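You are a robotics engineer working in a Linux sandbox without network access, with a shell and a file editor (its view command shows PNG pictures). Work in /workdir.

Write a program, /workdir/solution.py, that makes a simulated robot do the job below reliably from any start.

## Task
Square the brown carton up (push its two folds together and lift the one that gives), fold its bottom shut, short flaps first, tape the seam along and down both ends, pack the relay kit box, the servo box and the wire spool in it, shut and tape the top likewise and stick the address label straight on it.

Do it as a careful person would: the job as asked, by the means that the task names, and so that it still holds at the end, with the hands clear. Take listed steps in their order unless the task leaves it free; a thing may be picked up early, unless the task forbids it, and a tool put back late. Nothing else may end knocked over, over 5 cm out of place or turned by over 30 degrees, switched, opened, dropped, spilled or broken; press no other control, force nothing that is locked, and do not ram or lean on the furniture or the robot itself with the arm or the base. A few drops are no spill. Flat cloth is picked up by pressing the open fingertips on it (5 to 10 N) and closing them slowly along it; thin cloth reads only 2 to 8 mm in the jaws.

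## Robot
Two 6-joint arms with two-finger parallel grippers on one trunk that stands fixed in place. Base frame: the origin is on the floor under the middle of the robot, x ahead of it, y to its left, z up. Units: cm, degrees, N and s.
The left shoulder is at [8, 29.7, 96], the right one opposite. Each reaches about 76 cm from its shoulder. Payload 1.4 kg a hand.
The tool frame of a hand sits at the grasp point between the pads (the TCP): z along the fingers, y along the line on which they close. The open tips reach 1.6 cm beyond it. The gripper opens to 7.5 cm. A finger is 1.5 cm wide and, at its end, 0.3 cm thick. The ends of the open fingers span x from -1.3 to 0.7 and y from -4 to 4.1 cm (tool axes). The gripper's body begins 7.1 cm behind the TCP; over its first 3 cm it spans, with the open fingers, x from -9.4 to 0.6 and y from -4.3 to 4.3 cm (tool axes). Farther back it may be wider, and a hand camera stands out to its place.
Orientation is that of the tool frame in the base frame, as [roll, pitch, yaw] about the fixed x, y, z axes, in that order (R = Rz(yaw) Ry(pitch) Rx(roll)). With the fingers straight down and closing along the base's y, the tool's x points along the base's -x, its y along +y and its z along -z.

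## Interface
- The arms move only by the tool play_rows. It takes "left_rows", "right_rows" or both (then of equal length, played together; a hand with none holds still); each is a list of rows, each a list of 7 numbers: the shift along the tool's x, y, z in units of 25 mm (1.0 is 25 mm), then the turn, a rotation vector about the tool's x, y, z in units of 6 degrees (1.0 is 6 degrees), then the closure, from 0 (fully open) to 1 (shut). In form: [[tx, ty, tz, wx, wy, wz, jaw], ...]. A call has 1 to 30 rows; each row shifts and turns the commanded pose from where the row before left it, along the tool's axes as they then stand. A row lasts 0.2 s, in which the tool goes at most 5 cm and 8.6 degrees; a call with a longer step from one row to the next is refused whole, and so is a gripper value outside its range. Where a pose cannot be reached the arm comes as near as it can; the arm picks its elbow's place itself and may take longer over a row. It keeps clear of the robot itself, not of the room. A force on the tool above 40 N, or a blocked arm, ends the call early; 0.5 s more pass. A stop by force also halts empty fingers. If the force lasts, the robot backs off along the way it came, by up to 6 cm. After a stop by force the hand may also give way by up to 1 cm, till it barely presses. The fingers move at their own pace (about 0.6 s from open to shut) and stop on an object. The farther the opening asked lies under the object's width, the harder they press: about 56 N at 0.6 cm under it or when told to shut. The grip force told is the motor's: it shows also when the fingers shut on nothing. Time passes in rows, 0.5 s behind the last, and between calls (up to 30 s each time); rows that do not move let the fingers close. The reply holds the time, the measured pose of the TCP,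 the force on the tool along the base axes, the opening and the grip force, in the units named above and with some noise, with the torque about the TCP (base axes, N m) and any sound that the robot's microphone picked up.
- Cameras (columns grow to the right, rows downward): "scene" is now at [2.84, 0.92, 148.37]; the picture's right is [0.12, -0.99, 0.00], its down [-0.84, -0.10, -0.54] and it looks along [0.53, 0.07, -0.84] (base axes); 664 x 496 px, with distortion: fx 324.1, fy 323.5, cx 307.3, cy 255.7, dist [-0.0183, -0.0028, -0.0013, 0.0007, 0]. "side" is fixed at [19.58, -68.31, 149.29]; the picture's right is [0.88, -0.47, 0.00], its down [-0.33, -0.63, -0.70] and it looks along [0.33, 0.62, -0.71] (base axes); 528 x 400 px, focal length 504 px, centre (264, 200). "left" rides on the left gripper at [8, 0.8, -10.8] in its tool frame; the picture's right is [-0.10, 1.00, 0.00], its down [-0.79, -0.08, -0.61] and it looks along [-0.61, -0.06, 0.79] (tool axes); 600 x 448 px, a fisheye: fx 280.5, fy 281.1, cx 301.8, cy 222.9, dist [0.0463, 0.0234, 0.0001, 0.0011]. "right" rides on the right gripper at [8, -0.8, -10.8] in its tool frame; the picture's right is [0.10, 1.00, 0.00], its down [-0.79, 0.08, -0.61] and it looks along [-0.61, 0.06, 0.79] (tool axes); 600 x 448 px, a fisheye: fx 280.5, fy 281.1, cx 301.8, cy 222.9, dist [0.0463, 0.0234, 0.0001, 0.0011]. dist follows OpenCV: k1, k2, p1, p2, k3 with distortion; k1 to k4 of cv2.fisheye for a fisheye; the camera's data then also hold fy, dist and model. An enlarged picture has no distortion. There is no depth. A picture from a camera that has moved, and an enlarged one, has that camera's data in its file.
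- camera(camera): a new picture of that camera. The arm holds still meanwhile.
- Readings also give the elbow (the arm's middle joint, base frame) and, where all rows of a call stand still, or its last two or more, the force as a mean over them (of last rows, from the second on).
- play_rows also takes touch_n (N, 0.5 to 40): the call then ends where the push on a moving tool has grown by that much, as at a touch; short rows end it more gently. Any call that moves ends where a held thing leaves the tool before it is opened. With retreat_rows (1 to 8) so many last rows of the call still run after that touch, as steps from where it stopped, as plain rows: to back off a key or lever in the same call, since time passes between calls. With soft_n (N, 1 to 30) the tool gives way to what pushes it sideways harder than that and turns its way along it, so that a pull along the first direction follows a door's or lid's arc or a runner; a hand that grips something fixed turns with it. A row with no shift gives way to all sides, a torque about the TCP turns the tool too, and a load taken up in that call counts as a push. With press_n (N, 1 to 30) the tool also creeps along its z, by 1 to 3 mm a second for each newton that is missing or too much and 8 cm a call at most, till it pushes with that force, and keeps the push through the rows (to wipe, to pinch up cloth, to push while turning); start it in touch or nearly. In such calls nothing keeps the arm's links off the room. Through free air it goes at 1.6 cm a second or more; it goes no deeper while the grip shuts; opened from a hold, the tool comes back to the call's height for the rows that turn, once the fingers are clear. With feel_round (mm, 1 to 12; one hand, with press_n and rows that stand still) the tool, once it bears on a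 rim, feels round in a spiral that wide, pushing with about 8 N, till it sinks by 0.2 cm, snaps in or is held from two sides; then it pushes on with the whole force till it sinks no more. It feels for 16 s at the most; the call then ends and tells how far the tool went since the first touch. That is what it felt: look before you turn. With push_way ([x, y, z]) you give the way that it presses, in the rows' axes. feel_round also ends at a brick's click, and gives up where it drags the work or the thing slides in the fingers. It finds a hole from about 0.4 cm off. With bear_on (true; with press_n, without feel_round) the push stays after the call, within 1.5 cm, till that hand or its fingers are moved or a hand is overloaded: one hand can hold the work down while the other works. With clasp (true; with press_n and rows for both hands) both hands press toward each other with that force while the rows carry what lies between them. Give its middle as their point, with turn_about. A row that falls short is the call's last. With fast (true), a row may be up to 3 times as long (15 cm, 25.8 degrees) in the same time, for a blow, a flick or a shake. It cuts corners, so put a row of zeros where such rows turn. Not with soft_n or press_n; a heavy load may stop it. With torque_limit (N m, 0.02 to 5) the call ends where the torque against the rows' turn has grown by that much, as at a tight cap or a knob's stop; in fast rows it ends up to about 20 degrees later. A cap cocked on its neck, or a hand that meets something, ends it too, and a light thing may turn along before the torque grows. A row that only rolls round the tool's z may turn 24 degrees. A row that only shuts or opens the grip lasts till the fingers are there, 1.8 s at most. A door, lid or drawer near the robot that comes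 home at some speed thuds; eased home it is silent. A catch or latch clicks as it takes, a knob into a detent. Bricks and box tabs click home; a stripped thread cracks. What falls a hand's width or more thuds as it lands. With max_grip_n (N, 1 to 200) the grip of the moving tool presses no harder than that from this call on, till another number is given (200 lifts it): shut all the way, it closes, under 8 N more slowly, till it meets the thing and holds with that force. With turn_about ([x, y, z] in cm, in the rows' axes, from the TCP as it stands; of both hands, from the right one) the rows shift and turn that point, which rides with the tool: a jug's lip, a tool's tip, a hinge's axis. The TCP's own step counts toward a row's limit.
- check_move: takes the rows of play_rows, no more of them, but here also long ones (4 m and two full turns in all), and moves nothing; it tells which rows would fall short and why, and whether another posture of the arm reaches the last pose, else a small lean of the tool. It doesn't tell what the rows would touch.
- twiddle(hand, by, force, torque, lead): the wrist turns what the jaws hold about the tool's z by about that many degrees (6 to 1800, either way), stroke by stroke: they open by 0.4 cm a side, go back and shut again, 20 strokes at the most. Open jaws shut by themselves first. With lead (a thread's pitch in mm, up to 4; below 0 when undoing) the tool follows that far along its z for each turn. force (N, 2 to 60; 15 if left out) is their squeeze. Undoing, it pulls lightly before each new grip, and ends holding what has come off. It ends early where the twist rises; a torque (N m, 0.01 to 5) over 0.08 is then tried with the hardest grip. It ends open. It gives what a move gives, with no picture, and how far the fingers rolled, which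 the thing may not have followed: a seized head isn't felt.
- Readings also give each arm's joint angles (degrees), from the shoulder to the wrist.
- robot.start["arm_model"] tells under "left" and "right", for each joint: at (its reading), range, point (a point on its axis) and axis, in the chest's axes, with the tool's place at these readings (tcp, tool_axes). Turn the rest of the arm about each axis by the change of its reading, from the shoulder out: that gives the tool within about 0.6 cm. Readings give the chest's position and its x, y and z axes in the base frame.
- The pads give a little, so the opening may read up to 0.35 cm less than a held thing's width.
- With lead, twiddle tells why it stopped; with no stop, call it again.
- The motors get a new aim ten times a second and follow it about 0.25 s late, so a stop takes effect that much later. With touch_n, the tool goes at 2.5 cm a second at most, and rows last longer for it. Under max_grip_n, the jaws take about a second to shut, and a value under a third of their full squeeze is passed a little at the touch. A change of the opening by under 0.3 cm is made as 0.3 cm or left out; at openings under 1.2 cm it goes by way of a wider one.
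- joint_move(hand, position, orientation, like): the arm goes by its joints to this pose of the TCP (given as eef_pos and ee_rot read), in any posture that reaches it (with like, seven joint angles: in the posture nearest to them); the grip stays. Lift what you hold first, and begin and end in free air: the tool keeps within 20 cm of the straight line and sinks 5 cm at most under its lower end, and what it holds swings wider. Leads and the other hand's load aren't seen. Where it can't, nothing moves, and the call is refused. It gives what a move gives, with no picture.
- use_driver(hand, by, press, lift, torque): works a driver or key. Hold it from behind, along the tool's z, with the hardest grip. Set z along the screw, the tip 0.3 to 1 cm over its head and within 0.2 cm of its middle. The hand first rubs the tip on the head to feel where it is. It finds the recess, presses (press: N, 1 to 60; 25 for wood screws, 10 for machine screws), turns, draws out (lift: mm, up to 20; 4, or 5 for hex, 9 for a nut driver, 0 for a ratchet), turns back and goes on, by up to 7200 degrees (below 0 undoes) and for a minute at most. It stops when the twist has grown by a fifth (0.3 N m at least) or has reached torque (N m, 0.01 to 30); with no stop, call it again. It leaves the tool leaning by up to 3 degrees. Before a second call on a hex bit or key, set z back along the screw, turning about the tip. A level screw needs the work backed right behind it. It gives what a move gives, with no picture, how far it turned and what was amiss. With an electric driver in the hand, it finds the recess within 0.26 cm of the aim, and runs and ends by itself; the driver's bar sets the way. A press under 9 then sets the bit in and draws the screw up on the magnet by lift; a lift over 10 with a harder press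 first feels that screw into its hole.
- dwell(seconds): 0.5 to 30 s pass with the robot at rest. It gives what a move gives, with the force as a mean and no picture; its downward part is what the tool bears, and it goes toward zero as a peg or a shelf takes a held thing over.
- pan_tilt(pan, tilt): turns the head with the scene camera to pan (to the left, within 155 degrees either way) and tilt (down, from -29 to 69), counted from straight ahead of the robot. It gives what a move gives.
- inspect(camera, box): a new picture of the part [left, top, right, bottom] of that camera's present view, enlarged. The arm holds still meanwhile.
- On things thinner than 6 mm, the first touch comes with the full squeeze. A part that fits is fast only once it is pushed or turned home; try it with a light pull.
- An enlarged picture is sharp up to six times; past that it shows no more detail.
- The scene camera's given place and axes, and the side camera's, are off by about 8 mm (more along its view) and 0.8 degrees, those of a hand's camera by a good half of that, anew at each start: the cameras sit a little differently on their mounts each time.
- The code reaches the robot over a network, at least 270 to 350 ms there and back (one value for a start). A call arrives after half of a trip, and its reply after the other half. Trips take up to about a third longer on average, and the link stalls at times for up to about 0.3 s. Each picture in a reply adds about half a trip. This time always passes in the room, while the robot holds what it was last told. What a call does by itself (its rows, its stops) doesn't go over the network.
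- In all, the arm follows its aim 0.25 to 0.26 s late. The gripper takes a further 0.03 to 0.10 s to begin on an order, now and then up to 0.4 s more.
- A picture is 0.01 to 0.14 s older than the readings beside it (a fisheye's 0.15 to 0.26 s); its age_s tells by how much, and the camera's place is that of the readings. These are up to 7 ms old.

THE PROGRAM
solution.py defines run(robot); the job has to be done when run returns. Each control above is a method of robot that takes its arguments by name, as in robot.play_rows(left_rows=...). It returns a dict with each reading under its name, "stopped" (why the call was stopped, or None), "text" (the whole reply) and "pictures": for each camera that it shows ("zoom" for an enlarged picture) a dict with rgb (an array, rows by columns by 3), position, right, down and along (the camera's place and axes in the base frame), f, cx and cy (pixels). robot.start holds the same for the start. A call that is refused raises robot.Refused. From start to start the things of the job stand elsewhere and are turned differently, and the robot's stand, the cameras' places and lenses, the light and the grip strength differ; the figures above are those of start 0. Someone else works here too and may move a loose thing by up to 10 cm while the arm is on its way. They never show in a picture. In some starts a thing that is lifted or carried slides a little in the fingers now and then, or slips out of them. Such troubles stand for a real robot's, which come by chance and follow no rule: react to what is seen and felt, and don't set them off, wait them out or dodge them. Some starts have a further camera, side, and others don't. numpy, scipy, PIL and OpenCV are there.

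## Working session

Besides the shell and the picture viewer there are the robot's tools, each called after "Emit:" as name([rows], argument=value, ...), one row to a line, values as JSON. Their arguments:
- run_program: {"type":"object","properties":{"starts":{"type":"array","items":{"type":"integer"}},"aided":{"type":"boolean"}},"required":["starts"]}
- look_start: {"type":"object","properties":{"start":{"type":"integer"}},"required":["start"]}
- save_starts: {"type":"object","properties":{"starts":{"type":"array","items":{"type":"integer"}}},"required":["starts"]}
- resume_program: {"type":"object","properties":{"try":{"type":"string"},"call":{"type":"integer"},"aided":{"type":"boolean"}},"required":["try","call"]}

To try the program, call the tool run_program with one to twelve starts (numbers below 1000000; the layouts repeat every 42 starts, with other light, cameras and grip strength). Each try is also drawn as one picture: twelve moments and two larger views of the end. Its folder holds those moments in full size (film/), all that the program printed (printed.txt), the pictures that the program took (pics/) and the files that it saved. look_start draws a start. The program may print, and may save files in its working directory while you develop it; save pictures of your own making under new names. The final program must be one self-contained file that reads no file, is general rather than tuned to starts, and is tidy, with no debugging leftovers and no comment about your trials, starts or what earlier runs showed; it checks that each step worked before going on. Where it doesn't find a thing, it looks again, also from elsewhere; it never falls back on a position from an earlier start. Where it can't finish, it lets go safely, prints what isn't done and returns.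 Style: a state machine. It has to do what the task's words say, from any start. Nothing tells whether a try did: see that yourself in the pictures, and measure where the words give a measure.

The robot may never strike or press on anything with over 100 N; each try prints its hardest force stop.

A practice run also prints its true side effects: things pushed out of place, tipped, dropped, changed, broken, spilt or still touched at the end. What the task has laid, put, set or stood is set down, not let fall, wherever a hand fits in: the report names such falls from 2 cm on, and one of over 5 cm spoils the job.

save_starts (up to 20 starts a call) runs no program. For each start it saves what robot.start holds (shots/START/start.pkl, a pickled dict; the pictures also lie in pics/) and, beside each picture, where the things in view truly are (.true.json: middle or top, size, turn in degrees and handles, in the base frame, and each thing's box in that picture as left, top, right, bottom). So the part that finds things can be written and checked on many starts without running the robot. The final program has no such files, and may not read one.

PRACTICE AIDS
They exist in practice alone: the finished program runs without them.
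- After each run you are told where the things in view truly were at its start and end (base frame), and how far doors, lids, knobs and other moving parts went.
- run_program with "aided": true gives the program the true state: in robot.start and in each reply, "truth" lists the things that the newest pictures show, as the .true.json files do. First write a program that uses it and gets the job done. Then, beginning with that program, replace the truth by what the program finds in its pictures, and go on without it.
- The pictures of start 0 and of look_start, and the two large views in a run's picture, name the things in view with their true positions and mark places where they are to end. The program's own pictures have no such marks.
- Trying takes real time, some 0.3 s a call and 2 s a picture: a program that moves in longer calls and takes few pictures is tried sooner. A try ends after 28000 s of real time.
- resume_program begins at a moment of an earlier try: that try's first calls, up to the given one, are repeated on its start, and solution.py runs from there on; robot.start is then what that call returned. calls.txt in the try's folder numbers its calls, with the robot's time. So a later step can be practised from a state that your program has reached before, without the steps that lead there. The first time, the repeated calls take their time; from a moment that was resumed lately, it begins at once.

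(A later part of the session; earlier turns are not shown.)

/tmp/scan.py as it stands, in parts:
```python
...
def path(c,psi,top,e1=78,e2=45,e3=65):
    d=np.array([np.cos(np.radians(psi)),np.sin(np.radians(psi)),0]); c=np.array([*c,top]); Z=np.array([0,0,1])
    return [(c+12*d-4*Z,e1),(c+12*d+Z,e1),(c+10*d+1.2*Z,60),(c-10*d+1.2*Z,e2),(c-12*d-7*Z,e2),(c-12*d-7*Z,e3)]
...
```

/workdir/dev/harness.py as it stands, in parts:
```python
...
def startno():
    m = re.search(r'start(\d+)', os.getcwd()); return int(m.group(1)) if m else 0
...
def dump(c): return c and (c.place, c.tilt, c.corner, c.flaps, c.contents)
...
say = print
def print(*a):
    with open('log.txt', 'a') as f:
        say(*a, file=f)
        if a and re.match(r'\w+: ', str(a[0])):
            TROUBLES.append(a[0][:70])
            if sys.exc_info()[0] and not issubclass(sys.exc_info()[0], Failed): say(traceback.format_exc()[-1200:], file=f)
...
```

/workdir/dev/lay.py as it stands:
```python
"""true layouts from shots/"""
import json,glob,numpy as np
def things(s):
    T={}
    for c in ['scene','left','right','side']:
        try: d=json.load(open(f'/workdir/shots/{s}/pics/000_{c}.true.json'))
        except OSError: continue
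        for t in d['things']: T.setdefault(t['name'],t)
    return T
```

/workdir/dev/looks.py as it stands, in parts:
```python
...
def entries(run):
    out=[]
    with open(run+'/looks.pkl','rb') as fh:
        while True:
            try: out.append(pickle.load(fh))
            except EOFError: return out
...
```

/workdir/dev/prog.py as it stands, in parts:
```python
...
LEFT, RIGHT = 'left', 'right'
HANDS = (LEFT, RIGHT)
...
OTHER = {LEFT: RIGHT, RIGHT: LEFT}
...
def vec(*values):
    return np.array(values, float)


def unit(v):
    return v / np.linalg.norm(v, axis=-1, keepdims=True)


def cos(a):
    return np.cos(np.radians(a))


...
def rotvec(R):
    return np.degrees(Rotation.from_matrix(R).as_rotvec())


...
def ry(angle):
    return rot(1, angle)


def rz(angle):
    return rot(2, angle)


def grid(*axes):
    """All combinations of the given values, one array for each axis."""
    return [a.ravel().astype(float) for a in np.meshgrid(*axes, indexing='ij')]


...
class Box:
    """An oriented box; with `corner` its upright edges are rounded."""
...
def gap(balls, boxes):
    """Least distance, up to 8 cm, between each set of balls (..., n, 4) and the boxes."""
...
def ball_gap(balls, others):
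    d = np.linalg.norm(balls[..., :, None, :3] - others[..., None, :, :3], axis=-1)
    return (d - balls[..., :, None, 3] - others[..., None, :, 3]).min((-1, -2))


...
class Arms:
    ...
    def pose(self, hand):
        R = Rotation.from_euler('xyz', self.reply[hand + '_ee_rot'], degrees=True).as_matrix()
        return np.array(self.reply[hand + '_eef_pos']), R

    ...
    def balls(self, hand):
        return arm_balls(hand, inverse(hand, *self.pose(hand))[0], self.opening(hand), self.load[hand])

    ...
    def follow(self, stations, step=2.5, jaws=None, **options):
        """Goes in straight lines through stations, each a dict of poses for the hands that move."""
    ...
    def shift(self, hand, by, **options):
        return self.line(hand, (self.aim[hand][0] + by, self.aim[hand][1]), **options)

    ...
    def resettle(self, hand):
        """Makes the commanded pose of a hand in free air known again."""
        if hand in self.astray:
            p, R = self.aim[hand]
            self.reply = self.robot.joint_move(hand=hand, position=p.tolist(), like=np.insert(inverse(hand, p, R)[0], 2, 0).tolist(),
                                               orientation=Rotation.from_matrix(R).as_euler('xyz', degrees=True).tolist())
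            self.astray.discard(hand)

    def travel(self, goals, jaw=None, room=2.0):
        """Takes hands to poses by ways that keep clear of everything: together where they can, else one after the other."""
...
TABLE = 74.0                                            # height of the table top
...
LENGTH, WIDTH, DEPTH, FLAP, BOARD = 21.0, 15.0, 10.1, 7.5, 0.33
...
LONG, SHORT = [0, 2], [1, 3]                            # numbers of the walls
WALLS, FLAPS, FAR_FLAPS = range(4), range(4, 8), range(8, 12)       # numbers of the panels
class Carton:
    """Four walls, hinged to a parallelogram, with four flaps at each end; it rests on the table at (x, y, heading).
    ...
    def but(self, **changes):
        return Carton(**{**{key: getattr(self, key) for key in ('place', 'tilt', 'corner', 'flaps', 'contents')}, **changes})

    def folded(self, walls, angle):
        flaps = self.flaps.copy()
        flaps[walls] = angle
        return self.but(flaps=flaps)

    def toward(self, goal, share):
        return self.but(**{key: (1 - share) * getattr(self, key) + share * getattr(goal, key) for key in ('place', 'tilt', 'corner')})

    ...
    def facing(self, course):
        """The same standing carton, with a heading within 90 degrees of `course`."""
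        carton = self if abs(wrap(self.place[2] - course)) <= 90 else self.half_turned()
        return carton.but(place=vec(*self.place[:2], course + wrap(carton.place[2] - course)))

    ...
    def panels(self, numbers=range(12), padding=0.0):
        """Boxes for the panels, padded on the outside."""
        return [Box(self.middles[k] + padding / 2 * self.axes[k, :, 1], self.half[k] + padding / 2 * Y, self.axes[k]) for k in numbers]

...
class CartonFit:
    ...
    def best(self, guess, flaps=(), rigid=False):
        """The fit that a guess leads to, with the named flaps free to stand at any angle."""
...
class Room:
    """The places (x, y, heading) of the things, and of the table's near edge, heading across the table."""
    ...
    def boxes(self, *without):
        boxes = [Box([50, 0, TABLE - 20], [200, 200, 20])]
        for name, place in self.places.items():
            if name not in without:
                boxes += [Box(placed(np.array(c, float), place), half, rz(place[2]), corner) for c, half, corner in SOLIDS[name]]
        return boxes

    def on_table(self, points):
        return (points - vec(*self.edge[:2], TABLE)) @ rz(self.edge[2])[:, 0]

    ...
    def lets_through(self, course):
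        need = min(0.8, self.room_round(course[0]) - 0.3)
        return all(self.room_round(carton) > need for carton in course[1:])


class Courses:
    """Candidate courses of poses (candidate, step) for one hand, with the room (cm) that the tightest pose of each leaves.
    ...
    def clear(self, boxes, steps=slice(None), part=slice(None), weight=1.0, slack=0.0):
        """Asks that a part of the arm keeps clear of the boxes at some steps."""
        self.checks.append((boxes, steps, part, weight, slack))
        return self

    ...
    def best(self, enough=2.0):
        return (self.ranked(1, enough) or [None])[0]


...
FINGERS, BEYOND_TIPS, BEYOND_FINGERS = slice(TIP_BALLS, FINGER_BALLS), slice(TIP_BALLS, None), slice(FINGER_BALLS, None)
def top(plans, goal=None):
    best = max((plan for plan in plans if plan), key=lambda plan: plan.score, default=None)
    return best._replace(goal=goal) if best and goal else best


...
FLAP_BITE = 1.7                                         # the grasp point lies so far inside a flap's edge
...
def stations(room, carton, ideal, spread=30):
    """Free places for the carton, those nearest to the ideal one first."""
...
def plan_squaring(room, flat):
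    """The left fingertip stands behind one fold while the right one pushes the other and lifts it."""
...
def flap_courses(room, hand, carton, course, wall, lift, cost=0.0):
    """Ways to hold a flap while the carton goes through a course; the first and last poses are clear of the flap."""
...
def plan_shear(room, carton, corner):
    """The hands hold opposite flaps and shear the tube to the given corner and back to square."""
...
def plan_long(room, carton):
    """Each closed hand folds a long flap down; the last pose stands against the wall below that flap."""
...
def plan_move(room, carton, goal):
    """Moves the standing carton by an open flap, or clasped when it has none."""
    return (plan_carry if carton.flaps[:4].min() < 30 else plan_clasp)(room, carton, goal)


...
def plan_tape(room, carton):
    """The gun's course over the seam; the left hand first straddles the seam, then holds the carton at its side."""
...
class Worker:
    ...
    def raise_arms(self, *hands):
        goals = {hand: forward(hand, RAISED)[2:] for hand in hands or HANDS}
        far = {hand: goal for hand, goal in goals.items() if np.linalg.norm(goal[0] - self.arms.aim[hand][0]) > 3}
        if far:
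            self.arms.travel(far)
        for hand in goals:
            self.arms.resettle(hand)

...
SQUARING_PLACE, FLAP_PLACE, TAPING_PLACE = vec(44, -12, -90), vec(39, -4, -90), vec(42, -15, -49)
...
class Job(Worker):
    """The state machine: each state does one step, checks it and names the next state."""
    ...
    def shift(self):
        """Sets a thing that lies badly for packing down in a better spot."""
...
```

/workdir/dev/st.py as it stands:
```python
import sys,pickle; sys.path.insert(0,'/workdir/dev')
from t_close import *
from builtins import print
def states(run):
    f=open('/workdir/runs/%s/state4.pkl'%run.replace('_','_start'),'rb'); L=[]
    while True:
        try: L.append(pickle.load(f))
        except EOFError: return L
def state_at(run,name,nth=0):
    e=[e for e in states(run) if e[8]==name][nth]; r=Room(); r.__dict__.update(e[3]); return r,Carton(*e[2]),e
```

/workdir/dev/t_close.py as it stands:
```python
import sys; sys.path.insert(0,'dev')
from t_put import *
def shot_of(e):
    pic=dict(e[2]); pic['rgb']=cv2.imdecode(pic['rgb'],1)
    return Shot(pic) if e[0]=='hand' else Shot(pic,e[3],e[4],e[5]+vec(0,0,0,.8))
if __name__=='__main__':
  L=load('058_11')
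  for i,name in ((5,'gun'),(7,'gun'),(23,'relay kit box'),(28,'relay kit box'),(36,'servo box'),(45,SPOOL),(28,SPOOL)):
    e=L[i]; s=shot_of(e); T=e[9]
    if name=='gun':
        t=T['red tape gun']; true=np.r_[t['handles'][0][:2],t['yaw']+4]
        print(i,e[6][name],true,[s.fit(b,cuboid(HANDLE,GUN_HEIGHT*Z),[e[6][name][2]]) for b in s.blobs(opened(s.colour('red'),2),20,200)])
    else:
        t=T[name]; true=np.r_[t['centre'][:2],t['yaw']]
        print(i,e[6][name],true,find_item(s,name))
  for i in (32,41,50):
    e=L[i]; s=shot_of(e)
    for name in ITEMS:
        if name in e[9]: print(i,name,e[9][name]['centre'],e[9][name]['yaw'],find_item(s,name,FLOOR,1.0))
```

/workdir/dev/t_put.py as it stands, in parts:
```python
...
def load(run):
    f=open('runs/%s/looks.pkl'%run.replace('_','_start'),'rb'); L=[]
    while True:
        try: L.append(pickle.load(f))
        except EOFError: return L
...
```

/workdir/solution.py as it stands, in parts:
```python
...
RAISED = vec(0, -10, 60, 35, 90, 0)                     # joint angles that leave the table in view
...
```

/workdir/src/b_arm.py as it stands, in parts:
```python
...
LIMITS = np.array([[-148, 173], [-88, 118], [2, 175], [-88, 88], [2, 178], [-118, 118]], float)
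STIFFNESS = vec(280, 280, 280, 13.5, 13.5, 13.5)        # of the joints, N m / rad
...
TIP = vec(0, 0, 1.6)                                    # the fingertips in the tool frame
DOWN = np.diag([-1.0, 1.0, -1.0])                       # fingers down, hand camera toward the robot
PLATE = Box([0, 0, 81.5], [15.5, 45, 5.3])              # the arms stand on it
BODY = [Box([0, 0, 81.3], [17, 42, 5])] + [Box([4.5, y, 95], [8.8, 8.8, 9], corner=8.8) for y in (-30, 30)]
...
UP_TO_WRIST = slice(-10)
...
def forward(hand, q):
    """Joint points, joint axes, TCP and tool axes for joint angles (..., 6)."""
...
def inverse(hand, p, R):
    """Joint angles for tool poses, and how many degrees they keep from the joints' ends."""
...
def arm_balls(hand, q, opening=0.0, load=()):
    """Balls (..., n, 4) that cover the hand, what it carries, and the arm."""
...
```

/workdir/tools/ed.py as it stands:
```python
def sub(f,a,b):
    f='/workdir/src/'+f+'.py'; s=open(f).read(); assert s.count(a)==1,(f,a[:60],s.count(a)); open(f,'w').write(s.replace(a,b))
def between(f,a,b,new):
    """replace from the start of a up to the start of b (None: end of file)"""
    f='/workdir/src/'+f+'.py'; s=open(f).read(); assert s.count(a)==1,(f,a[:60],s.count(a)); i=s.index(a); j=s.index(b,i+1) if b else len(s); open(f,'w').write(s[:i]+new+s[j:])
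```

```bash
cd /workdir && python3 - <<'E'
import sys; sys.path.insert(0,'/workdir/dev')
from looks import *
from builtins import print
E=entries('/workdir/runs/061_start0')
for k in (86,87,93,94,95,96,98):
    e=E[k]; print(k,e[10]['n'],e[7]['left'][0],inverse(LEFT,*e[7]['left'])[0],inverse(LEFT,*e[10]['aim']['left'])[0])
for run in ('061_start4','061_start6','061_start12','061_start1'):
    calls=[l.split() for l in open('/workdir/runs/%s/calls.txt'%run)]; J=[int(c[0]) for c in calls if c[-1]=='joint_move']
    E=entries('/workdir/runs/'+run)
    for j in J:
        e=next((e for e in E if e[10]['n']>j),None)
        if e: print(run,j,e[10]['n'],[ (inverse(h,*e[7][h])[0]-inverse(h,*e[10]['aim'][h])[0]) for h in HANDS])
E
```

```text
86 427 [ 42.6  29.7 139.7] [  0.3 -10.2  60.4  35.5  89.6  -0.7] [ -0. -10.  60.  35.  90.  -0.]
87 430 [ 42.6  29.8 139.6] [  0.2 -10.2  60.5  35.4  89.6  -0.5] [ -0. -10.  60.  35.  90.  -0.]
93 450 [47.4 -1.9 97.6] [ 48.4  44.3  51.6  66.5 110.1 -81.6] [ 48.4  44.6  50.7  66.2 109.7 -82.1]
94 456 [ 43.7  29.4 141.4] [ 2.   7.  26.4 56.9 91.9 -2.5] [ -0. -10.  60.  35.  90.  -0.]
95 457 [ 43.7  29.4 141.4] [ 2.   7.  26.4 56.9 91.9 -2.5] [ -0. -10.  60.  35.  90.  -0.]
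96 460 [ 43.6  29.4 141.5] [ 2.   6.9 26.4 56.9 91.9 -2.5] [ -0. -10.  60.  35.  90.  -0.]
98 463 [ 43.6  29.4 141.5] [ 2.   6.9 26.4 56.9 91.9 -2.5] [ -0. -10.  60.  35.  90.  -0.]
061_start4 43 45 [array([ 0.1, -0.1,  0.2, -0.9,  0.3,  0.4]), array([ 0.2, -0.1,  0.1, -1. ,  0.8, -0.4])]
061_start4 44 45 [array([ 0.1, -0.1,  0.2, -0.9,  0.3,  0.4]), array([ 0.2, -0.1,  0.1, -1. ,  0.8, -0.4])]
061_start4 78 80 [array([ 0. ,  0.2, -0.1,  0.9,  0.2,  0.4]), array([ 0.2,  0.2, -0.2,  1. ,  0.4,  0.4])]
061_start4 79 80 [array([ 0. ,  0.2, -0.1,  0.9,  0.2,  0.4]), array([ 0.2,  0.2, -0.2,  1. ,  0.4,  0.4])]
061_start4 274 275 [array([-0.1, -0.6,  1.4, -0.4, -0.4, -0.3]), array([-0. ,  0.1,  0.3, -0.6,  0.4,  0.5])]
061_start4 338 339 [array([ 0.1,  0.1, -0.2,  0.9, -0.3,  0.5]), array([ 0.2,  0.2, -0.2,  0.8, -0.1, -0.4])]
061_start6 43 45 [array([ 0.1, -0. ,  0.2, -0.6,  0.1,  0.6]), array([-0.2,  0. ,  0.3, -0.6, -0.8,  0.5])]
061_start6 44 45 [array([ 0.1, -0. ,  0.2, -0.6,  0.1,  0.6]), array([-0.2,  0. ,  0.3, -0.6, -0.8,  0.5])]
061_start6 87 89 [array([ 0. ,  0.2, -0.2, -0.2,  0.4,  0.4]), array([ 0.2, -0.2,  0.4, -0. ,  0.7, -0.5])]
061_start6 88 89 [array([ 0. ,  0.2, -0.2, -0.2,  0.4,  0.4]), array([ 0.2, -0.2,  0.4, -0. ,  0.7, -0.5])]
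061_start6 265 266 [array([-0. , -0.1,  0.5, -0.7, -0.3,  0.3]), array([-0. ,  0. ,  0.3,  0.7, -0.6,  0.6])]
061_start6 455 457 [array([ 0. ,  0.2, -0.5,  0.7,  0.1, -0.4]), array([ 0.1, -0.2,  0.5,  0.4,  0.5,  0.2])]
061_start6 456 457 [array([ 0. ,  0.2, -0.5,  0.7,  0.1, -0.4]), array([ 0.1, -0.2,  0.5,  0.4,  0.5,  0.2])]
061_start12 51 53 [array([-0.1,  0.2, -0.4,  0.9, -0. ,  0.6]), array([ 0.2, -0.2,  0.4, -1. ,  0.3,  0.2])]
061_start12 52 53 [array([-0.1,  0.2, -0.4,  0.9, -0. ,  0.6]), array([ 0.2, -0.2,  0.4, -1. ,  0.3,  0.2])]
061_start12 87 89 [array([-0. ,  0. , -0. ,  0.7, -0.2,  0.4]), array([-0.1,  0. ,  0.2,  0.6,  0.2,  0.4])]
061_start12 88 89 [array([-0. ,  0. , -0. ,  0.7, -0.2,  0.4]), array([-0.1,  0. ,  0.2,  0.6,  0.2,  0.4])]
061_start1 43 46 [array([-0.2, -0.2,  0.4, -0.6, -0.6,  0.5]), array([-0.2, -0.2,  0.4, -1.4, -0.9,  0.9])]
061_start1 44 46 [array([-0.2, -0.2,  0.4, -0.6, -0.6,  0.5]), array([-0.2, -0.2,  0.4, -1.4, -0.9,  0.9])]
```

```bash
cd /workdir
tail -n 28 runs/053_start11/solution.py | cut -c1-220; cat tools/build.py
```

```text
        try: job.state = getattr(job, job.state)()
        except Failed as e:
            print('  FAILED', e); fails += 1
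            if fails > MAX_FAILS: break
            if hasattr(job, 'recover'): job.recover()
            else: job.raise_arms()
    job.save(); print('end %s @%d t=%d' % (job.state, job.robot.n, job.arms.reply['time_s']), *job.robot.heard)
    if QUIET: job.raise_arms(); robot.pan_tilt(pan=150, tilt=-25)
USE_VISION, VERBOSE, STOP_AT, MAX_FAILS, QUIET = False, False, None, 1, False
RESUMED = lambda job: None
def run(robot):
    job = Job(robot); job.raise_arms(); arms = job.arms; rng = np.random.default_rng(startno()); out = []
    robot.pan_tilt(pan=150, tilt=-25)
    while len(out) < 700:
        hand = HANDS[len(out) % 2]
        q = rng.uniform([-30, -40, 30, -85, 10, -115], [110, 100, 172, 85, 170, 115])
        p, R = forward(hand, q)[2:]
        if not (15 < p[0] < 55 and 74 < p[2] < 112): continue
        b = arm_balls(hand, q, 7.5); g = gap(b, [PLATE])
        if (b[:, 2] - b[:, 3]).min() < 73 or g < -1 or (g > 7 and rng.random() < .93): continue
        if ball_gap(b, arms.balls(OTHER[hand])) < 8: continue
        a = arms.aim[hand]
        row = [*map(float, a[1].T @ (p - a[0]) / 2.5), *map(float, rotvec(a[1].T @ R) / 6), 0.0]
        try: t = robot.check_move(**{hand + '_rows': [row]})['text']
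        except robot.Refused as e: t = 'REF ' + str(e)
        out.append((hand, q, t))
    pickle.dump(out, open('probe.pkl', 'wb'))

"""build.py -> dev/prog.py;  build.py final -> solution.py;  build.py dev 'python code' -> solution.py with the harness"""
import glob,sys
s=''.join(open(f).read() for f in sorted(glob.glob('/workdir/src/*.py'))).rstrip()+'\n'
open('/workdir/dev/prog.py','w').write(s)
if sys.argv[1:2]==['final']: open('/workdir/solution.py','w').write(s)
if sys.argv[1:2]==['dev']: open('/workdir/solution.py','w').write(s+open('/workdir/dev/harness.py').read()+'\n'.join(open(a).read() if a.endswith('.py') else a for a in sys.argv[2:])+'\n')
print(len(s.split('\n')),'lines')
```

```bash
cd /workdir && cat > dev/x_probe.py <<'E'
def run(robot):
    job = Job(robot); job.raise_arms(); arms = job.arms; rng = np.random.default_rng(startno()); out = []
    robot.pan_tilt(pan=150, tilt=-25)
    while len(out) < 500:
        hand = HANDS[len(out) % 2]
        q = rng.uniform([78, -15, 80, -70, 100, -70], [106, 45, 155, 20, 172, 10])
        p, R = forward(hand, q)[2:]
        b = arm_balls(hand, q, 7.5)
        if gap(b[UP_TO_WRIST], BODY) < 1.5 or gap(b, [PLATE]) < 2 or ball_gap(b, arms.balls(OTHER[hand])) < 6: continue
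        a = arms.aim[hand]
        row = [*map(float, a[1].T @ (p - a[0]) / 2.5), *map(float, rotvec(a[1].T @ R) / 6), 0.0]
        try: t = robot.check_move(**{hand + '_rows': [row]})['text']
        except robot.Refused as e: t = 'REF ' + str(e)
        out.append((hand, q, t))
    pickle.dump(out, open('probe.pkl', 'wb'))
    J = lambda: say(np.array(arms.reply['left_joint angles']), arms.pose(LEFT)[0])
    arms.travel({LEFT: forward(LEFT, vec(48, 30, 45, 66, 110, -82))[2:]}); J()
    arms.shift(LEFT, 10 * Z, step=1); J()
    job.raise_arms(); J(); say(arms.reply['text'][:200])
    arms.aim[LEFT] = forward(LEFT, vec(0, -15, 90, 15, 90, 0))[2:]; arms.astray.add(LEFT); arms.resettle(LEFT); J()
E
python3 tools/build.py dev dev/x_probe.py
```

```text
2263 lines
```

Emit:
run_program(starts=[11], aided=true)

```text
start 11: the program ran to its end; ended at 215 s after 507 calls; force stops 0; side effects: none; picture: runs/062_start11/film.png
truly, at the start (base frame, cm): brown carton middle [44.5, -8.5, 74.2], turned -90.0 degrees; relay kit box middle [50.6, 24.2, 75.5], turned -28.0 degrees; brown carton inside top [40.0, -8.5, 81.8], turned -90.0 degrees; servo box middle [30.6, 17.1, 75.7], turned 8.0 degrees; wire spool middle [39.3, 26.0, 75.6], turned 77.0 degrees; address label middle [55.5, 12.5, 81.5], turned -90.0 degrees; brown carton left bottom flap middle [36.0, -5.5, 74.8], turned to 0.0 degrees (shut 90.0, open 0.0); brown carton front bottom flap middle [35.6, -8.5, 74.2], turned to 0.0 degrees (shut 90.0, open 0.0); brown carton left wall middle [44.5, -5.5, 74.8], turned to 2.0 degrees (shut 90.0, open 0.0); brown carton back bottom flap middle [35.6, -23.5, 75.1], turned to 0.0 degrees (shut 90.0, open 0.0); brown carton right bottom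 flap middle [36.0, -26.5, 74.4], turned to -0.0 degrees (shut 90.0, open 0.0); brown carton back wall middle [44.5, -23.5, 75.1], turned to 178.0 degrees (shut 90.0, open 0.0); brown carton left top flap middle [53.0, -5.5, 74.8], turned to 0.0 degrees (shut 90.0, open 0.0); brown carton right wall middle [44.5, -26.5, 74.4], turned to 2.0 degrees (shut 90.0, open 0.0); brown carton front top flap middle [53.4, -8.5, 74.2], turned to 0.0 degrees (shut 90.0, open 0.0); label feeder middle [58.1, 12.5, 77.7], turned -90.0 degrees
truly, at the end (base frame, cm): brown carton middle [44.5, -8.5, 74.2], turned -90.0 degrees; relay kit box middle [50.6, 24.2, 75.5], turned -28.0 degrees; brown carton inside top [40.0, -8.5, 81.8], turned -90.0 degrees; servo box middle [30.6, 17.1, 75.7], turned 8.0 degrees; wire spool middle [39.3, 26.0, 75.6], turned 77.0 degrees; address label middle [55.5, 12.5, 81.5], turned -90.0 degrees
truly, parts that move: brown carton left bottom flap turns from 90 (shut) to 0 (open) degrees: 0 at the start, 0 to 0 on the way, 0 at the end; brown carton front bottom flap turns from 90 (shut) to 0 (open) degrees: 0 at the start, 0 to 0 on the way, 0 at the end; brown carton left wall turns from 90 (shut) to 0 (open) degrees: 2 at the start, 2 to 2 on the way, 2 at the end; brown carton back bottom flap turns from 90 (shut) to 0 (open) degrees: 0 at the start, 0 to 0 on the way, 0 at the end; brown carton right bottom flap turns from 90 (shut) to 0 (open) degrees: -0 at the start, -0 to -0 on the way, -0 at the end; brown carton back wall turns from 90 (shut) to 0 (open) degrees: 178 at the start, 178 to 178 on the way, 178 at the end; brown carton left top flap turns from 90 (shut) to 0 (open) degrees: 0 at the start, 0 to 0 on the way, 0 at the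 end; brown carton right wall turns from 90 (shut) to 0 (open) degrees: 2 at the start, 2 to 2 on the way, 2 at the end
[ 48.1  29.8   0.   44.9  65.6 109.4 -81.2] [ 46.9  -1.1 114. ]
[ 48.1  42.2   0.   15.7  82.8 109.5 -81.4] [ 46.9  -1.1 116.5]
[-0.1 -9.5  0.  59.  36.5 90.1 -0.6] [ 42.7  30.2 139.8]
time_s: 213.8
left_eef_pos: [42.7, 30.16, 139.75]
left_ee_rot: [9.2, 86.0, 9.4]
left_force: [2.3, -1.6, 6.0]
left_torque: [0.07, 0.07, 0.12]
left_grip_width: 7.49
left_grip_force: 0.2
left_joint angle
[  0.2 -14.8   0.   89.8  17.3  90.2  -0.4] [ 47.2  30.  128.3]
```

```bash
cd /workdir && python3 - <<'E'
import sys,pickle,collections; sys.path[:0]=['/workdir/dev']
from prog import *
np.set_printoptions(precision=1,suppress=True,linewidth=200,legacy='1.25')
D=pickle.load(open('runs/062_start11/probe.pkl','rb'))
C=collections.Counter(re.sub(r'[-\d.]+','#',t)[:130] for h,q,t in D)
for k,v in C.most_common(6): print(v,k)
bad=np.array(['body' in t for h,q,t in D]); Q=np.array([q for h,q,t in D])
B=np.array([arm_balls(h,q,7.5) for h,q,t in D])
for lo in range(78,106,3): m=(Q[:,0]>=lo)&(Q[:,0]<lo+3); print(lo,bad[m].sum(),m.sum())
res=[]
for x in np.arange(-14,6,1.):
  for part,nm in ((slice(None),'all'),(UP_TO_WRIST,'hand'),(slice(-10,None),'arm')):
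    d=(np.hypot(B[:,part,0]-x,B[:,part,1])-B[:,part,3]).min(1)
    for r in np.arange(-2,16,.25): res.append((((d<r)!=bad).sum(),((d>=r)&bad).sum(),x,r,nm))
for r in sorted(res)[:6]: print(r)
E
```

```text
401 every row is in reach
50 left hand would fall short: row # (row #: the arm would meet the robot's body; short by # cm and # degrees; no clear posture reach
48 right hand would fall short: row # (row #: the arm would meet the robot's body; short by # cm and # degrees; no clear posture reac
1 left hand would fall short: row # (row #: the arm would meet the robot's body; short by # cm and # degrees; another posture of the
78 0 74
81 0 74
84 0 66
87 0 52
90 0 42
93 0 46
96 15 49
99 28 34
102 38 44
105 18 19
(4, 1, -7.0, 5.5, 'all')
(4, 1, -7.0, 5.5, 'hand')
(5, 1, -8.0, 6.5, 'all')
(5, 1, -8.0, 6.5, 'hand')
(5, 2, -14.0, 12.25, 'all')
(5, 2, -14.0, 12.25, 'hand')
```

```bash
cd /workdir && python3 - <<'E'
import sys; sys.path.insert(0,'/workdir/dev')
from st import *
for s in (0,1,2,3,4,5,6,8,10,12):
    S=[e for e in states('061_%d'%s)]
    for k,e in enumerate(S):
        if e[8]!='square_up' or k+1==len(S): continue
        r=Room(); r.__dict__.update(e[3]); c=Carton(*e[2]); n=S[k+1][6]-e[6]
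        if n<20: continue
        p=plan_squaring(r,c); out=[]
        for h in HANDS:
            P,R=p.poses[h][0]; M=(rz(c.place[2]+90)).T@R; tip=(P+R@TIP-c.centre)@rz(c.place[2])
            out.append('%s tilt%.0f lean%.0f off%.1f q%s'%(h[0],np.degrees(np.arcsin(abs(M[2,1]))),np.degrees(np.arcsin(M[0,2])),tip[1],inverse(h,P,R)[0].round().astype(int)))
        print(s,c.place,'%.1f'%p.score,*out,'->',S[k+1][8],'%.0f'%S[k+1][2][2])
E
grep -h -A4 '^square_up' runs/061_start{1,6}/log.txt | cut -c1-150 | head -40
```

```text
0 [ 45.7  -8.3 -68.3] 2.0 l tilt33 lean30 off0.0 q[ 29  30 147 -41  95  58] r tilt8 lean30 off-0.0 q[ -1  44 100  10  72 -16] -> stand_up 47
1 [  51.5  -15.2 -107.9] 0.3 l tilt21 lean40 off-1.5 q[22 54 91 -7 77 17] r tilt8 lean30 off0.0 q[ -7  30 127  -9  88  13] -> square_up 3
2 [ 52.1 -15.5 -94.1] 1.9 l tilt33 lean20 off0.0 q[19 57 81 12 66 27] r tilt8 lean30 off-0.0 q[-10  39 110   1  80  -1] -> stand_up 46
3 [ 44.6  -4.1 -96.6] 1.6 l tilt33 lean10 off-0.0 q[ 6 50 93 26 58  6] r tilt8 lean30 off0.0 q[  9  27 135 -12  91  17] -> stand_up 50
4 [ 37.4  -9.2 -77.3] 1.6 l tilt33 lean10 off-0.0 q[ 21  27 142 -18  70  42] r tilt8 lean40 off-3.0 q[ -7  22 151 -31  72 -10] -> stand_up 68
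5 [ 47.2 -19.2 -81.9] 1.9 l tilt33 lean30 off0.0 q[ 33  41 120 -24  89  51] r tilt8 lean20 off-0.0 q[-15  46  93  25  75 -20] -> stand_up 45
6 [ 40.2 -19.4 -84.9] 0.5 l tilt21 lean30 off-3.0 q[ 46  32 129 -15 101  53] r tilt8 lean30 off-1.5 q[-22  27 131  -3  70 -21] -> square_up 2
6 [ 39.4 -17.7 -91.6] 0.5 l tilt21 lean30 off1.5 q[ 36  37 120 -13  91  39] r tilt8 lean20 off-1.5 q[-18  25 131   6  77 -13] -> stand_up 73
8 [  48.7  -14.6 -104.5] 1.4 l tilt33 lean20 off-1.5 q[18 58 78 19 61 16] r tilt8 lean30 off-3.0 q[ -7  24 139 -14  87  10] -> stand_up 46
10 [ 38.6 -12.7 -85. ] 1.9 l tilt33 lean40 off0.0 q[ 35  34 150 -54  95  49] r tilt8 lean30 off-0.0 q[-10  25 138 -10  76  -9] -> stand_up 50
12 [ 43.1 -18.5 -98.4] 1.6 l tilt33 lean0 off1.5 q[23 69 56 46 58 18] r tilt8 lean30 off0.0 q[-18  25 137 -11  78  -5] -> stand_up 56
square_up @12 t=19
  STOP@37 stopped in row 4 (right hand): the arm was blocked (hand on something outside); the commanded pose is now the 
  STOP@38 stopped in row 10 (right hand): the force on the tool passed its limit at 40 N (the readings are from after th
  see [  52.8  -12.2 -106.4] t90 c3 f[0 0 0 0 0 0 0 0] off [-0.1 -1.6  1.5]
square_up: the carton stayed flat
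square_up @49 t=93
square_up: the flat carton cannot be slid
square_up @51 t=95
square_up: the flat carton cannot be slid
end square_up @53 t=97 real=135 cpu=9
--
square_up @12 t=18
  STOP@38 stopped in row 2 (right hand): the force on the tool passed its limit at 40 N (the readings are from after the
  see [ 45.1 -15.  -72. ] t90 c2 f[0 0 0 0 0 0 0 0] off [ 5.3 -0.2 12.9]
square_up: the carton stayed flat
square_up @47 t=88
  see [ 39.4 -17.7 -91.6] t90 c2 f[0 0 0 0 0 0 0 0] off [ -5.7  -2.7 -19.6]
square_up @56 t=113
  see [ 39.7 -13.1 -93.7] t90 c73 f[0 0 0 0 0 0 0 0] off [ 0.2 -0.2 -2.1]
stand_up @90 t=181
  see [ 47.7  -7.9 -89.5] t0 c61 f[ 0  1 -3  1  0  0  0  0] off [12.7  4.1 -0.6]
true_up @103 t=214
```

```bash
cd /workdir
grep -v '^  in' runs/061_start8/log.txt | cut -c1-120 | tail -n 18; cat dev/layouts.py; python3 - <<'E'
import sys; sys.path.insert(0,'/workdir/dev')
from st import *
r,c,e=state_at('061_8','fold_long',0); print(r.places,r.edge)
for g in stations(r,c.facing(-49),TAPING_PLACE,30)[:14]:
    a,b,m=plan_tape(r,g),plan_long(r,g),plan_move(r,c.facing(-49),g)
    print(g.place,*['%.1f'%p.score if p else None for p in (a,b,m)])
E
```

```text
  see [ 49.5 -15.2 -47.5] t0 c88 f[ 2 93 -1 92  0  0  0  0] off [0.  0.1 0. ]
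fold_long @117 t=319
  see [ 49.2 -15.6 -45.8] t0 c88 f[ 2 93 -1 92  0  0  0  0] off [-0.8 -0.6  1.5]
  see [ 49.1 -15.6 -44.9] t0 c88 f[ 2 92  0 92  0  0  0  0] off [-0.9 -0.6  1.5]
  TRUE [ 44.1 -13.2   0. ] t0 c88 f[ 1 92  1 92  0  0  0  0] seen [ 49.1 -15.6 -44.9] t0 c88 f[ 2 92  0 92  0  0  0  0]
  see [ 49.1 -15.9 -43.5] t0 c88 f[ 2 94 -1 93  0  0  0  0] off [-0.9 -0.9  2.4]
  TRUE [ 44.1 -13.4  -0. ] t0 c88 f[ 1 94  1 93  0  0  0  0] seen [ 49.1 -15.9 -43.5] t0 c88 f[ 2 94 -1 93  0  0  0  0]
fold_long: there is no room to work on the carton
fold_short @145 t=418
  TRUE [ 44.1 -13.4   0. ] t0 c88 f[ 1 93  1 92  0  0  0  0] seen [ 49.  -15.8 -43.5] t0 c88 f[ 2 93  0 92  0  0  0  0]
fold_long @147 t=423
  see [ 49.4 -15.7 -43.8] t0 c88 f[ 2 93 -1 93  0  0  0  0] off [-0.6 -0.7  1.5]
  TRUE [ 51.8 -21.1 -90. ] t0 c88 f[ 1 93  1 93  0  0  0  0] seen [ 49.4 -15.7 -43.8] t0 c88 f[ 2 93 -1 93  0  0  0  0]
  see [ 49.2 -15.7 -43.3] t0 c88 f[ 2 93 -1 92  0  0  0  0] off [-0.8 -0.7  2.1]
  TRUE [ 49.7 -15.8 -45. ] t0 c88 f[ 1 93  1 92  0  0  0  0] seen [ 49.2 -15.7 -43.3] t0 c88 f[ 2 93 -1 92  0  0  0  0]
  see [ 49.1 -15.6 -43.6] t0 c88 f[ 2 92  0 92  0  0  0  0] off [-0.9 -0.6  1.5]
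fold_long: there is no room to work on the carton
end fold_short @175 t=524 real=698 cpu=152
"""rooms for offline planning"""
import sys; sys.path[:0]=['/workdir/dev']
from prog import *
import lay,surv
np.set_printoptions(precision=2,suppress=True,linewidth=170,legacy='1.25')
def layout(s):
    T=lay.things(s)
    if s in surv.S: T={**surv.truth(s),**T}
    r=Room()
    for n in ITEMS: r.places[n]=vec(*T[n]['centre'][:2],T[n]['yaw'])
    t=T['address label']; r.places['label']=vec(*t['centre'][:2],t['yaw']+90)
    t=T['brown carton inside']; h=t['yaw']; c=np.array(t['top'])+rz(h)@vec(7.5,4.5,0); flat=Carton(vec(c[0],c[1],h),90,2)
    th={9:40,27:40,21:-42}.get(s,0)
    n=rz(th)@X; d=min((flat.points.reshape(-1,3)@n).min()-2,min(r.places[k][:2]@n[:2] for k in ITEMS)-5); r.edge=vec(*(d*n)[:2],th)
    t=T.get('red tape gun')
    if t: g=np.array(t['centre'])-rz(t['yaw']+4)@vec(9.5,1.15,0); r.places['gun']=vec(g[0],g[1],t['yaw']+4)
    else:
        g=flat.centre+rz(th)@vec(-4,-32,0); r.places['gun']=vec(g[0],g[1],th+12)
    l=d*n+rz(th)@vec(41,flat.centre@rz(th)@Y-10,0); r.places['leaflet']=vec(l[0],l[1],th)
    y=max((rz(-th)@vec(*p[:2],0))[1] for p in r.places.values())+14; y=max(y,(rz(-th)@vec(15,43,0))[1],(rz(-th)@vec(-15,43,0))[1]); w=rz(th)@vec(40,y,0); r.places['wall']=vec(w[0],w[1],th)
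    return r,flat
{'gun': array([ 49.9, -38. ,  -9.1]), 'label': array([67.6, 14.9, -5.1]), 'relay kit box': array([46.3, 14. , 71.7]), 'servo box': array([53.2, 24.1, 89.9]), 'wire spool': array([38.3, 12.6, 82.5]), 'wall': array([35.2, 43. , -0.1])} [35.1 -0.1 -0.1]
[ 50. -15. -48.] None None 1.4
[ 50. -12. -46.] None -0.1 1.5
[ 50. -18. -49.] None None 1.3
[ 50.  -9. -44.] None 0.5 1.6
[ 53. -15. -47.] None None 1.3
[ 53. -12. -46.] None None 1.4
[ 53. -18. -49.] None None 1.3
[ 50. -15. -58.] 0.3 None 1.5
[ 50. -15. -38.] None 0.8 1.3
[ 53.  -9. -44.] None None 1.5
[ 50. -12. -56.] 0.3 None 1.6
[ 50. -18. -39.] None 0.1 1.3
[ 50. -12. -36.] None 1.0 1.4
[ 50. -18. -59.] 0.5 None 1.4
```

```bash
cd /workdir && cat > /tmp/e1.py <<'E'
from ed import sub, between
# ---- arms
sub('b_arm', "BODY = [Box([0, 0, 81.3], [17, 42, 5])] + [Box([4.5, y, 95], [8.8, 8.8, 9], corner=8.8) for y in (-30, 30)]",
 "BODY = [Box([0, 0, 81.3], [17, 42, 5]), Box([-7, 0, 115], [6, 6, 35], corner=6),\n        *[Box([4.5, y, 95], [8.8, 8.8, 9], corner=8.8) for y in (-30, 30)]]")
sub('b_arm', "(2 * upper * fore), -1, 1))", "(2 * upper * fore), -1, cos(16)))")
sub('b_arm', '''def hand_balls(''', '''def nearest_pose(hand, q):
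    """The tool's pose at joint angles that are kept off their ends."""
    return forward(hand, np.clip(q, *(LIMITS + (1, -1)).T))[2:]


def hand_balls(''')
sub('b_arm', "return forward(hand, np.clip(q + np.degrees(torque / STIFFNESS), *(LIMITS + (2, -2)).T))[2:]", "return nearest_pose(hand, q + np.degrees(torque / STIFFNESS))")
sub('c_motion', '''            paths[hand] = path = [self.aim[hand]] + path + path[-1:] * (count - len(path))
''', '''            path = list(zip(*nearest_pose(hand, inverse(hand, *map(np.array, zip(*path)))[0])))
            paths[hand] = path = [self.aim[hand]] + path + path[-1:] * (count - len(path))
''')
between('c_motion', "            stopped = self.reply['stopped']", "    def follow(", '''            if self.reply['stopped'] or 'out of reach' in self.reply['text']:
                self.astray.update(paths)
                self.aim.update({hand: self._stop_on(hand, path, first) for hand, path in paths.items()})
                return False
        return True

    def _stop_on(self, hand, path, first):
        """Where on its path the commanded pose of a hand stands after a call that ended early."""
        touch = re.search(r'on the row (\\d+)', self.reply['stopped'] or '')
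        short = re.search(r'(\\w+) hand out of reach.*?row (\\d+).*?short by ([\\d.]+) cm', self.reply['text'])
        if touch:
            row = min(first + int(touch[1]), len(path) - 1)
            start, end = path[max(0, row - 4)][0], path[row][0]
            return start + unit(end - start) * ((self.pose(hand)[0] - start) @ unit(end - start)), path[row][1]
        if short and not self.reply['stopped']:
            a, b = path[first + int(short[2]) - 1:][:2]
            lag = float(short[3]) / max(np.linalg.norm(b[0] - a[0]), 0.1) if short[1] == hand else 0
            return [a, *between(a, b, 10)][round(10 * max(1 - lag, 0))]
        return self.pose(hand)

''')
sub('a_geom', "return v / np.linalg.norm(v, axis=-1, keepdims=True)", "return v / np.maximum(np.linalg.norm(v, axis=-1, keepdims=True), 1e-12)")
# ---- room
between('g_room', "    def room_round(", "    def lets_through", '''    def footing(self, carton):
        """How far the middles of the panels that the carton rests on lie inside the table's edge."""
        return self.on_table(carton.feet()).min()

    def room_round(self, carton):
        """How far the carton keeps from the things, the robot and the table's edge."""
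        return min(gap(np.insert(carton.frame(), 3, 0, axis=-1), self.boxes()[1:] + [PLATE]), self.footing(carton) + 0.5)

''')
sub('e_carton', '''    def frame(self):''', '''    def feet(self):
        return self.middles[self.points[..., 2].min(1) < TABLE + 1.5]

    def frame(self):''')
between('h_plans', "    points = carton.but(place=vec(0, 0, 0)).frame()", "    return [carton.but(place=vec(x[k]", '''    model = carton.but(place=vec(0, 0, 0))
    points, feet = (part @ np.swapaxes(rz(course), 1, 2) + np.stack([x, y, 0 * x], -1)[:, None] for part in (model.frame()[::3], model.feet()))
    free = np.minimum(gap(np.insert(points, 3, 0, axis=-1), room.boxes()[1:] + [PLATE]), 3 * room.on_table(feet).min(-1) - 1.5)
    overhang = np.maximum(-room.on_table(points).min(-1), 0)
    cost = np.hypot(x - ideal[0], y - ideal[1]) / 4 + np.abs(off) / 10 + np.maximum(6 - free, 0) / 2 + overhang / 5
''')
sub('h_plans', "for hand, tilts, best_tilt in ((LEFT, (21, 27, 33), 33), (RIGHT, (8, 14), 8)):", "for hand, tilts, best_tilt in ((LEFT, (29, 33, 39), 33), (RIGHT, (4, 8, 11), 8)):")
sub('h_plans', '''    """The left fingertip stands behind one fold while the right one pushes the other and lifts it."""''',
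'''    """The left fingertip stands behind one fold while the right one pushes the other and lifts it.

    The carton gives most easily when the left finger meets the lower board and the right finger the upper one."""''')
between('h_plans', "def flap_courses(", "def plan_shear(", '''def flap_courses(room, hand, carton, course, wall, lift, cost=0.0):
    """Ways to hold a flap while the carton goes through a course.

    The first and last poses are clear of the flap; the second has it between the jaws, before it bends."""
    off, lean, flip = grid(np.arange(-4.5, 4.6, 1.5) * (1.5 if wall in LONG else 1), range(-75, 76, 15), (0, 180))
    course = [carton, carton] + course + course[-1:]
    axes = np.array([c.axes[4 + wall] for c in course])
    p = np.array([c.middles[4 + wall] for c in course]) + (FLAP / 2 - FLAP_BITE) * axes[..., 2]
    p[1] += (p[2] - p[1]) / 6
    p[0], p[-1] = p[1] + 4.5 * axes[0, :, 2], p[-1] + 4.3 * axes[-1, :, 2]
    p[3:-2, 2] += lift
    axes[:2] = axes[2]
    courses = Courses(hand, p + off[:, None, None] * axes[..., 0], axes @ (ry(lean) @ DOWN @ rz(flip))[:, None],
                      cost + np.abs(lean) / 150 + np.abs(off) / 20, 3.5)
    for step in (2, len(course) // 2, -2):
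        courses.clear(course[step].panels([4 + wall]), [step], BEYOND_FINGERS)
        courses.clear(course[step].panels(set(range(12)) - {4 + wall}), [step], slack=0.3)
    return courses.clear(room.boxes())


def plan_carry(room, carton, goal):
    """One hand takes the standing carton by an open flap and turns or slides it to the goal."""
    course = [carton.toward(goal, share) for share in np.linspace(0, 1, 7)]
    if not room.lets_through(course):
        return None
    walls = [wall for wall in WALLS if carton.flaps[wall] < 30]
    return top((flap_courses(room, hand, carton, course, wall, 0.2).best() for hand in HANDS for wall in walls), goal)


def plan_raising(room, tube, goal):
    """One hand lifts the lying carton by its upper flap, which bends up to meet the slanting hand.

    The carton hangs askew from that flap, so it lands on its near edge, short of the goal, and is then rocked upright."""
    landing = goal.but(tilt=SAG, place=goal.place - np.r_[2.7 * goal.R[:2, 1], 0])
    if room.footing(landing) < 1:
        return None
    plans = []
    for bend in (20, 30, 40):
        course = [tube.toward(landing, share).but(tilt=tilt).folded([2], -SAG)
                  for share, tilt in ((0, 90 - bend + SAG), (0.25, 50), (0.5, 33), (0.8, 18), (1, SAG), (1, SAG))]
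        course = [tube.folded([2], -bend), *course, goal]
        if room.lets_through(course):
            plans += [flap_courses(room, hand, tube, course, 2, vec(1, 3, 3, 3, 3, 0.3), bend / 60).best() for hand in HANDS]
    return top(plans, goal)


''')
sub('h_plans', "WIDEST_CORNER = 135", "WIDEST_CORNER, SAG = 135, 8")
E
PYTHONPATH=tools python3 /tmp/e1.py && cat tools/ed.py && cat dev/mock_extra.py
```

```text
def sub(f,a,b):
    f='/workdir/src/'+f+'.py'; s=open(f).read(); assert s.count(a)==1,(f,a[:60],s.count(a)); open(f,'w').write(s.replace(a,b))
def between(f,a,b,new):
    """replace from the start of a up to the start of b (None: end of file)"""
    f='/workdir/src/'+f+'.py'; s=open(f).read(); assert s.count(a)==1,(f,a[:60],s.count(a)); i=s.index(a); j=s.index(b,i+1) if b else len(s); open(f,'w').write(s[:i]+new+s[j:])
M.print=print
M.taped_share=lambda *a:1; M.find_roller=lambda *a:None; M.find_stuck_label=lambda *a:np.zeros(3)
M.find_inside=lambda shot,c,name: M.slots_for(c,name)[0]
M.Stroke.go=M._go0; M.Stroke.sight=M._sight0
class MockJob(MockJob):
    def look(s,*g): s.carton=g[0] if g else s.carton; s.robot.t+=1.5
    def still_there(s): pass
    def find(s,n): s.raise_arms()
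    def close_look(s,*a): return np.zeros(3)
    def check_hold(s,h): pass
    def take_up(s,hand,name,grip,poses,width): s.robot.w=width; M.Job.take_up(s,hand,name,grip,poses,width); s.robot.w=.3
    def __init__(s,r):
        M.Job.__init__(s,r); s.eyes.close_up=s.eyes.from_hand=lambda *a:None
_rep=Robot.rep
def rep(s,stopped=None):
    r=_rep(s,stopped)
    for h in M.HANDS: r[h+'_grip_width']=max(getattr(s,'w',.3),r[h+'_grip_width'])
    return r
Robot.rep=rep
```

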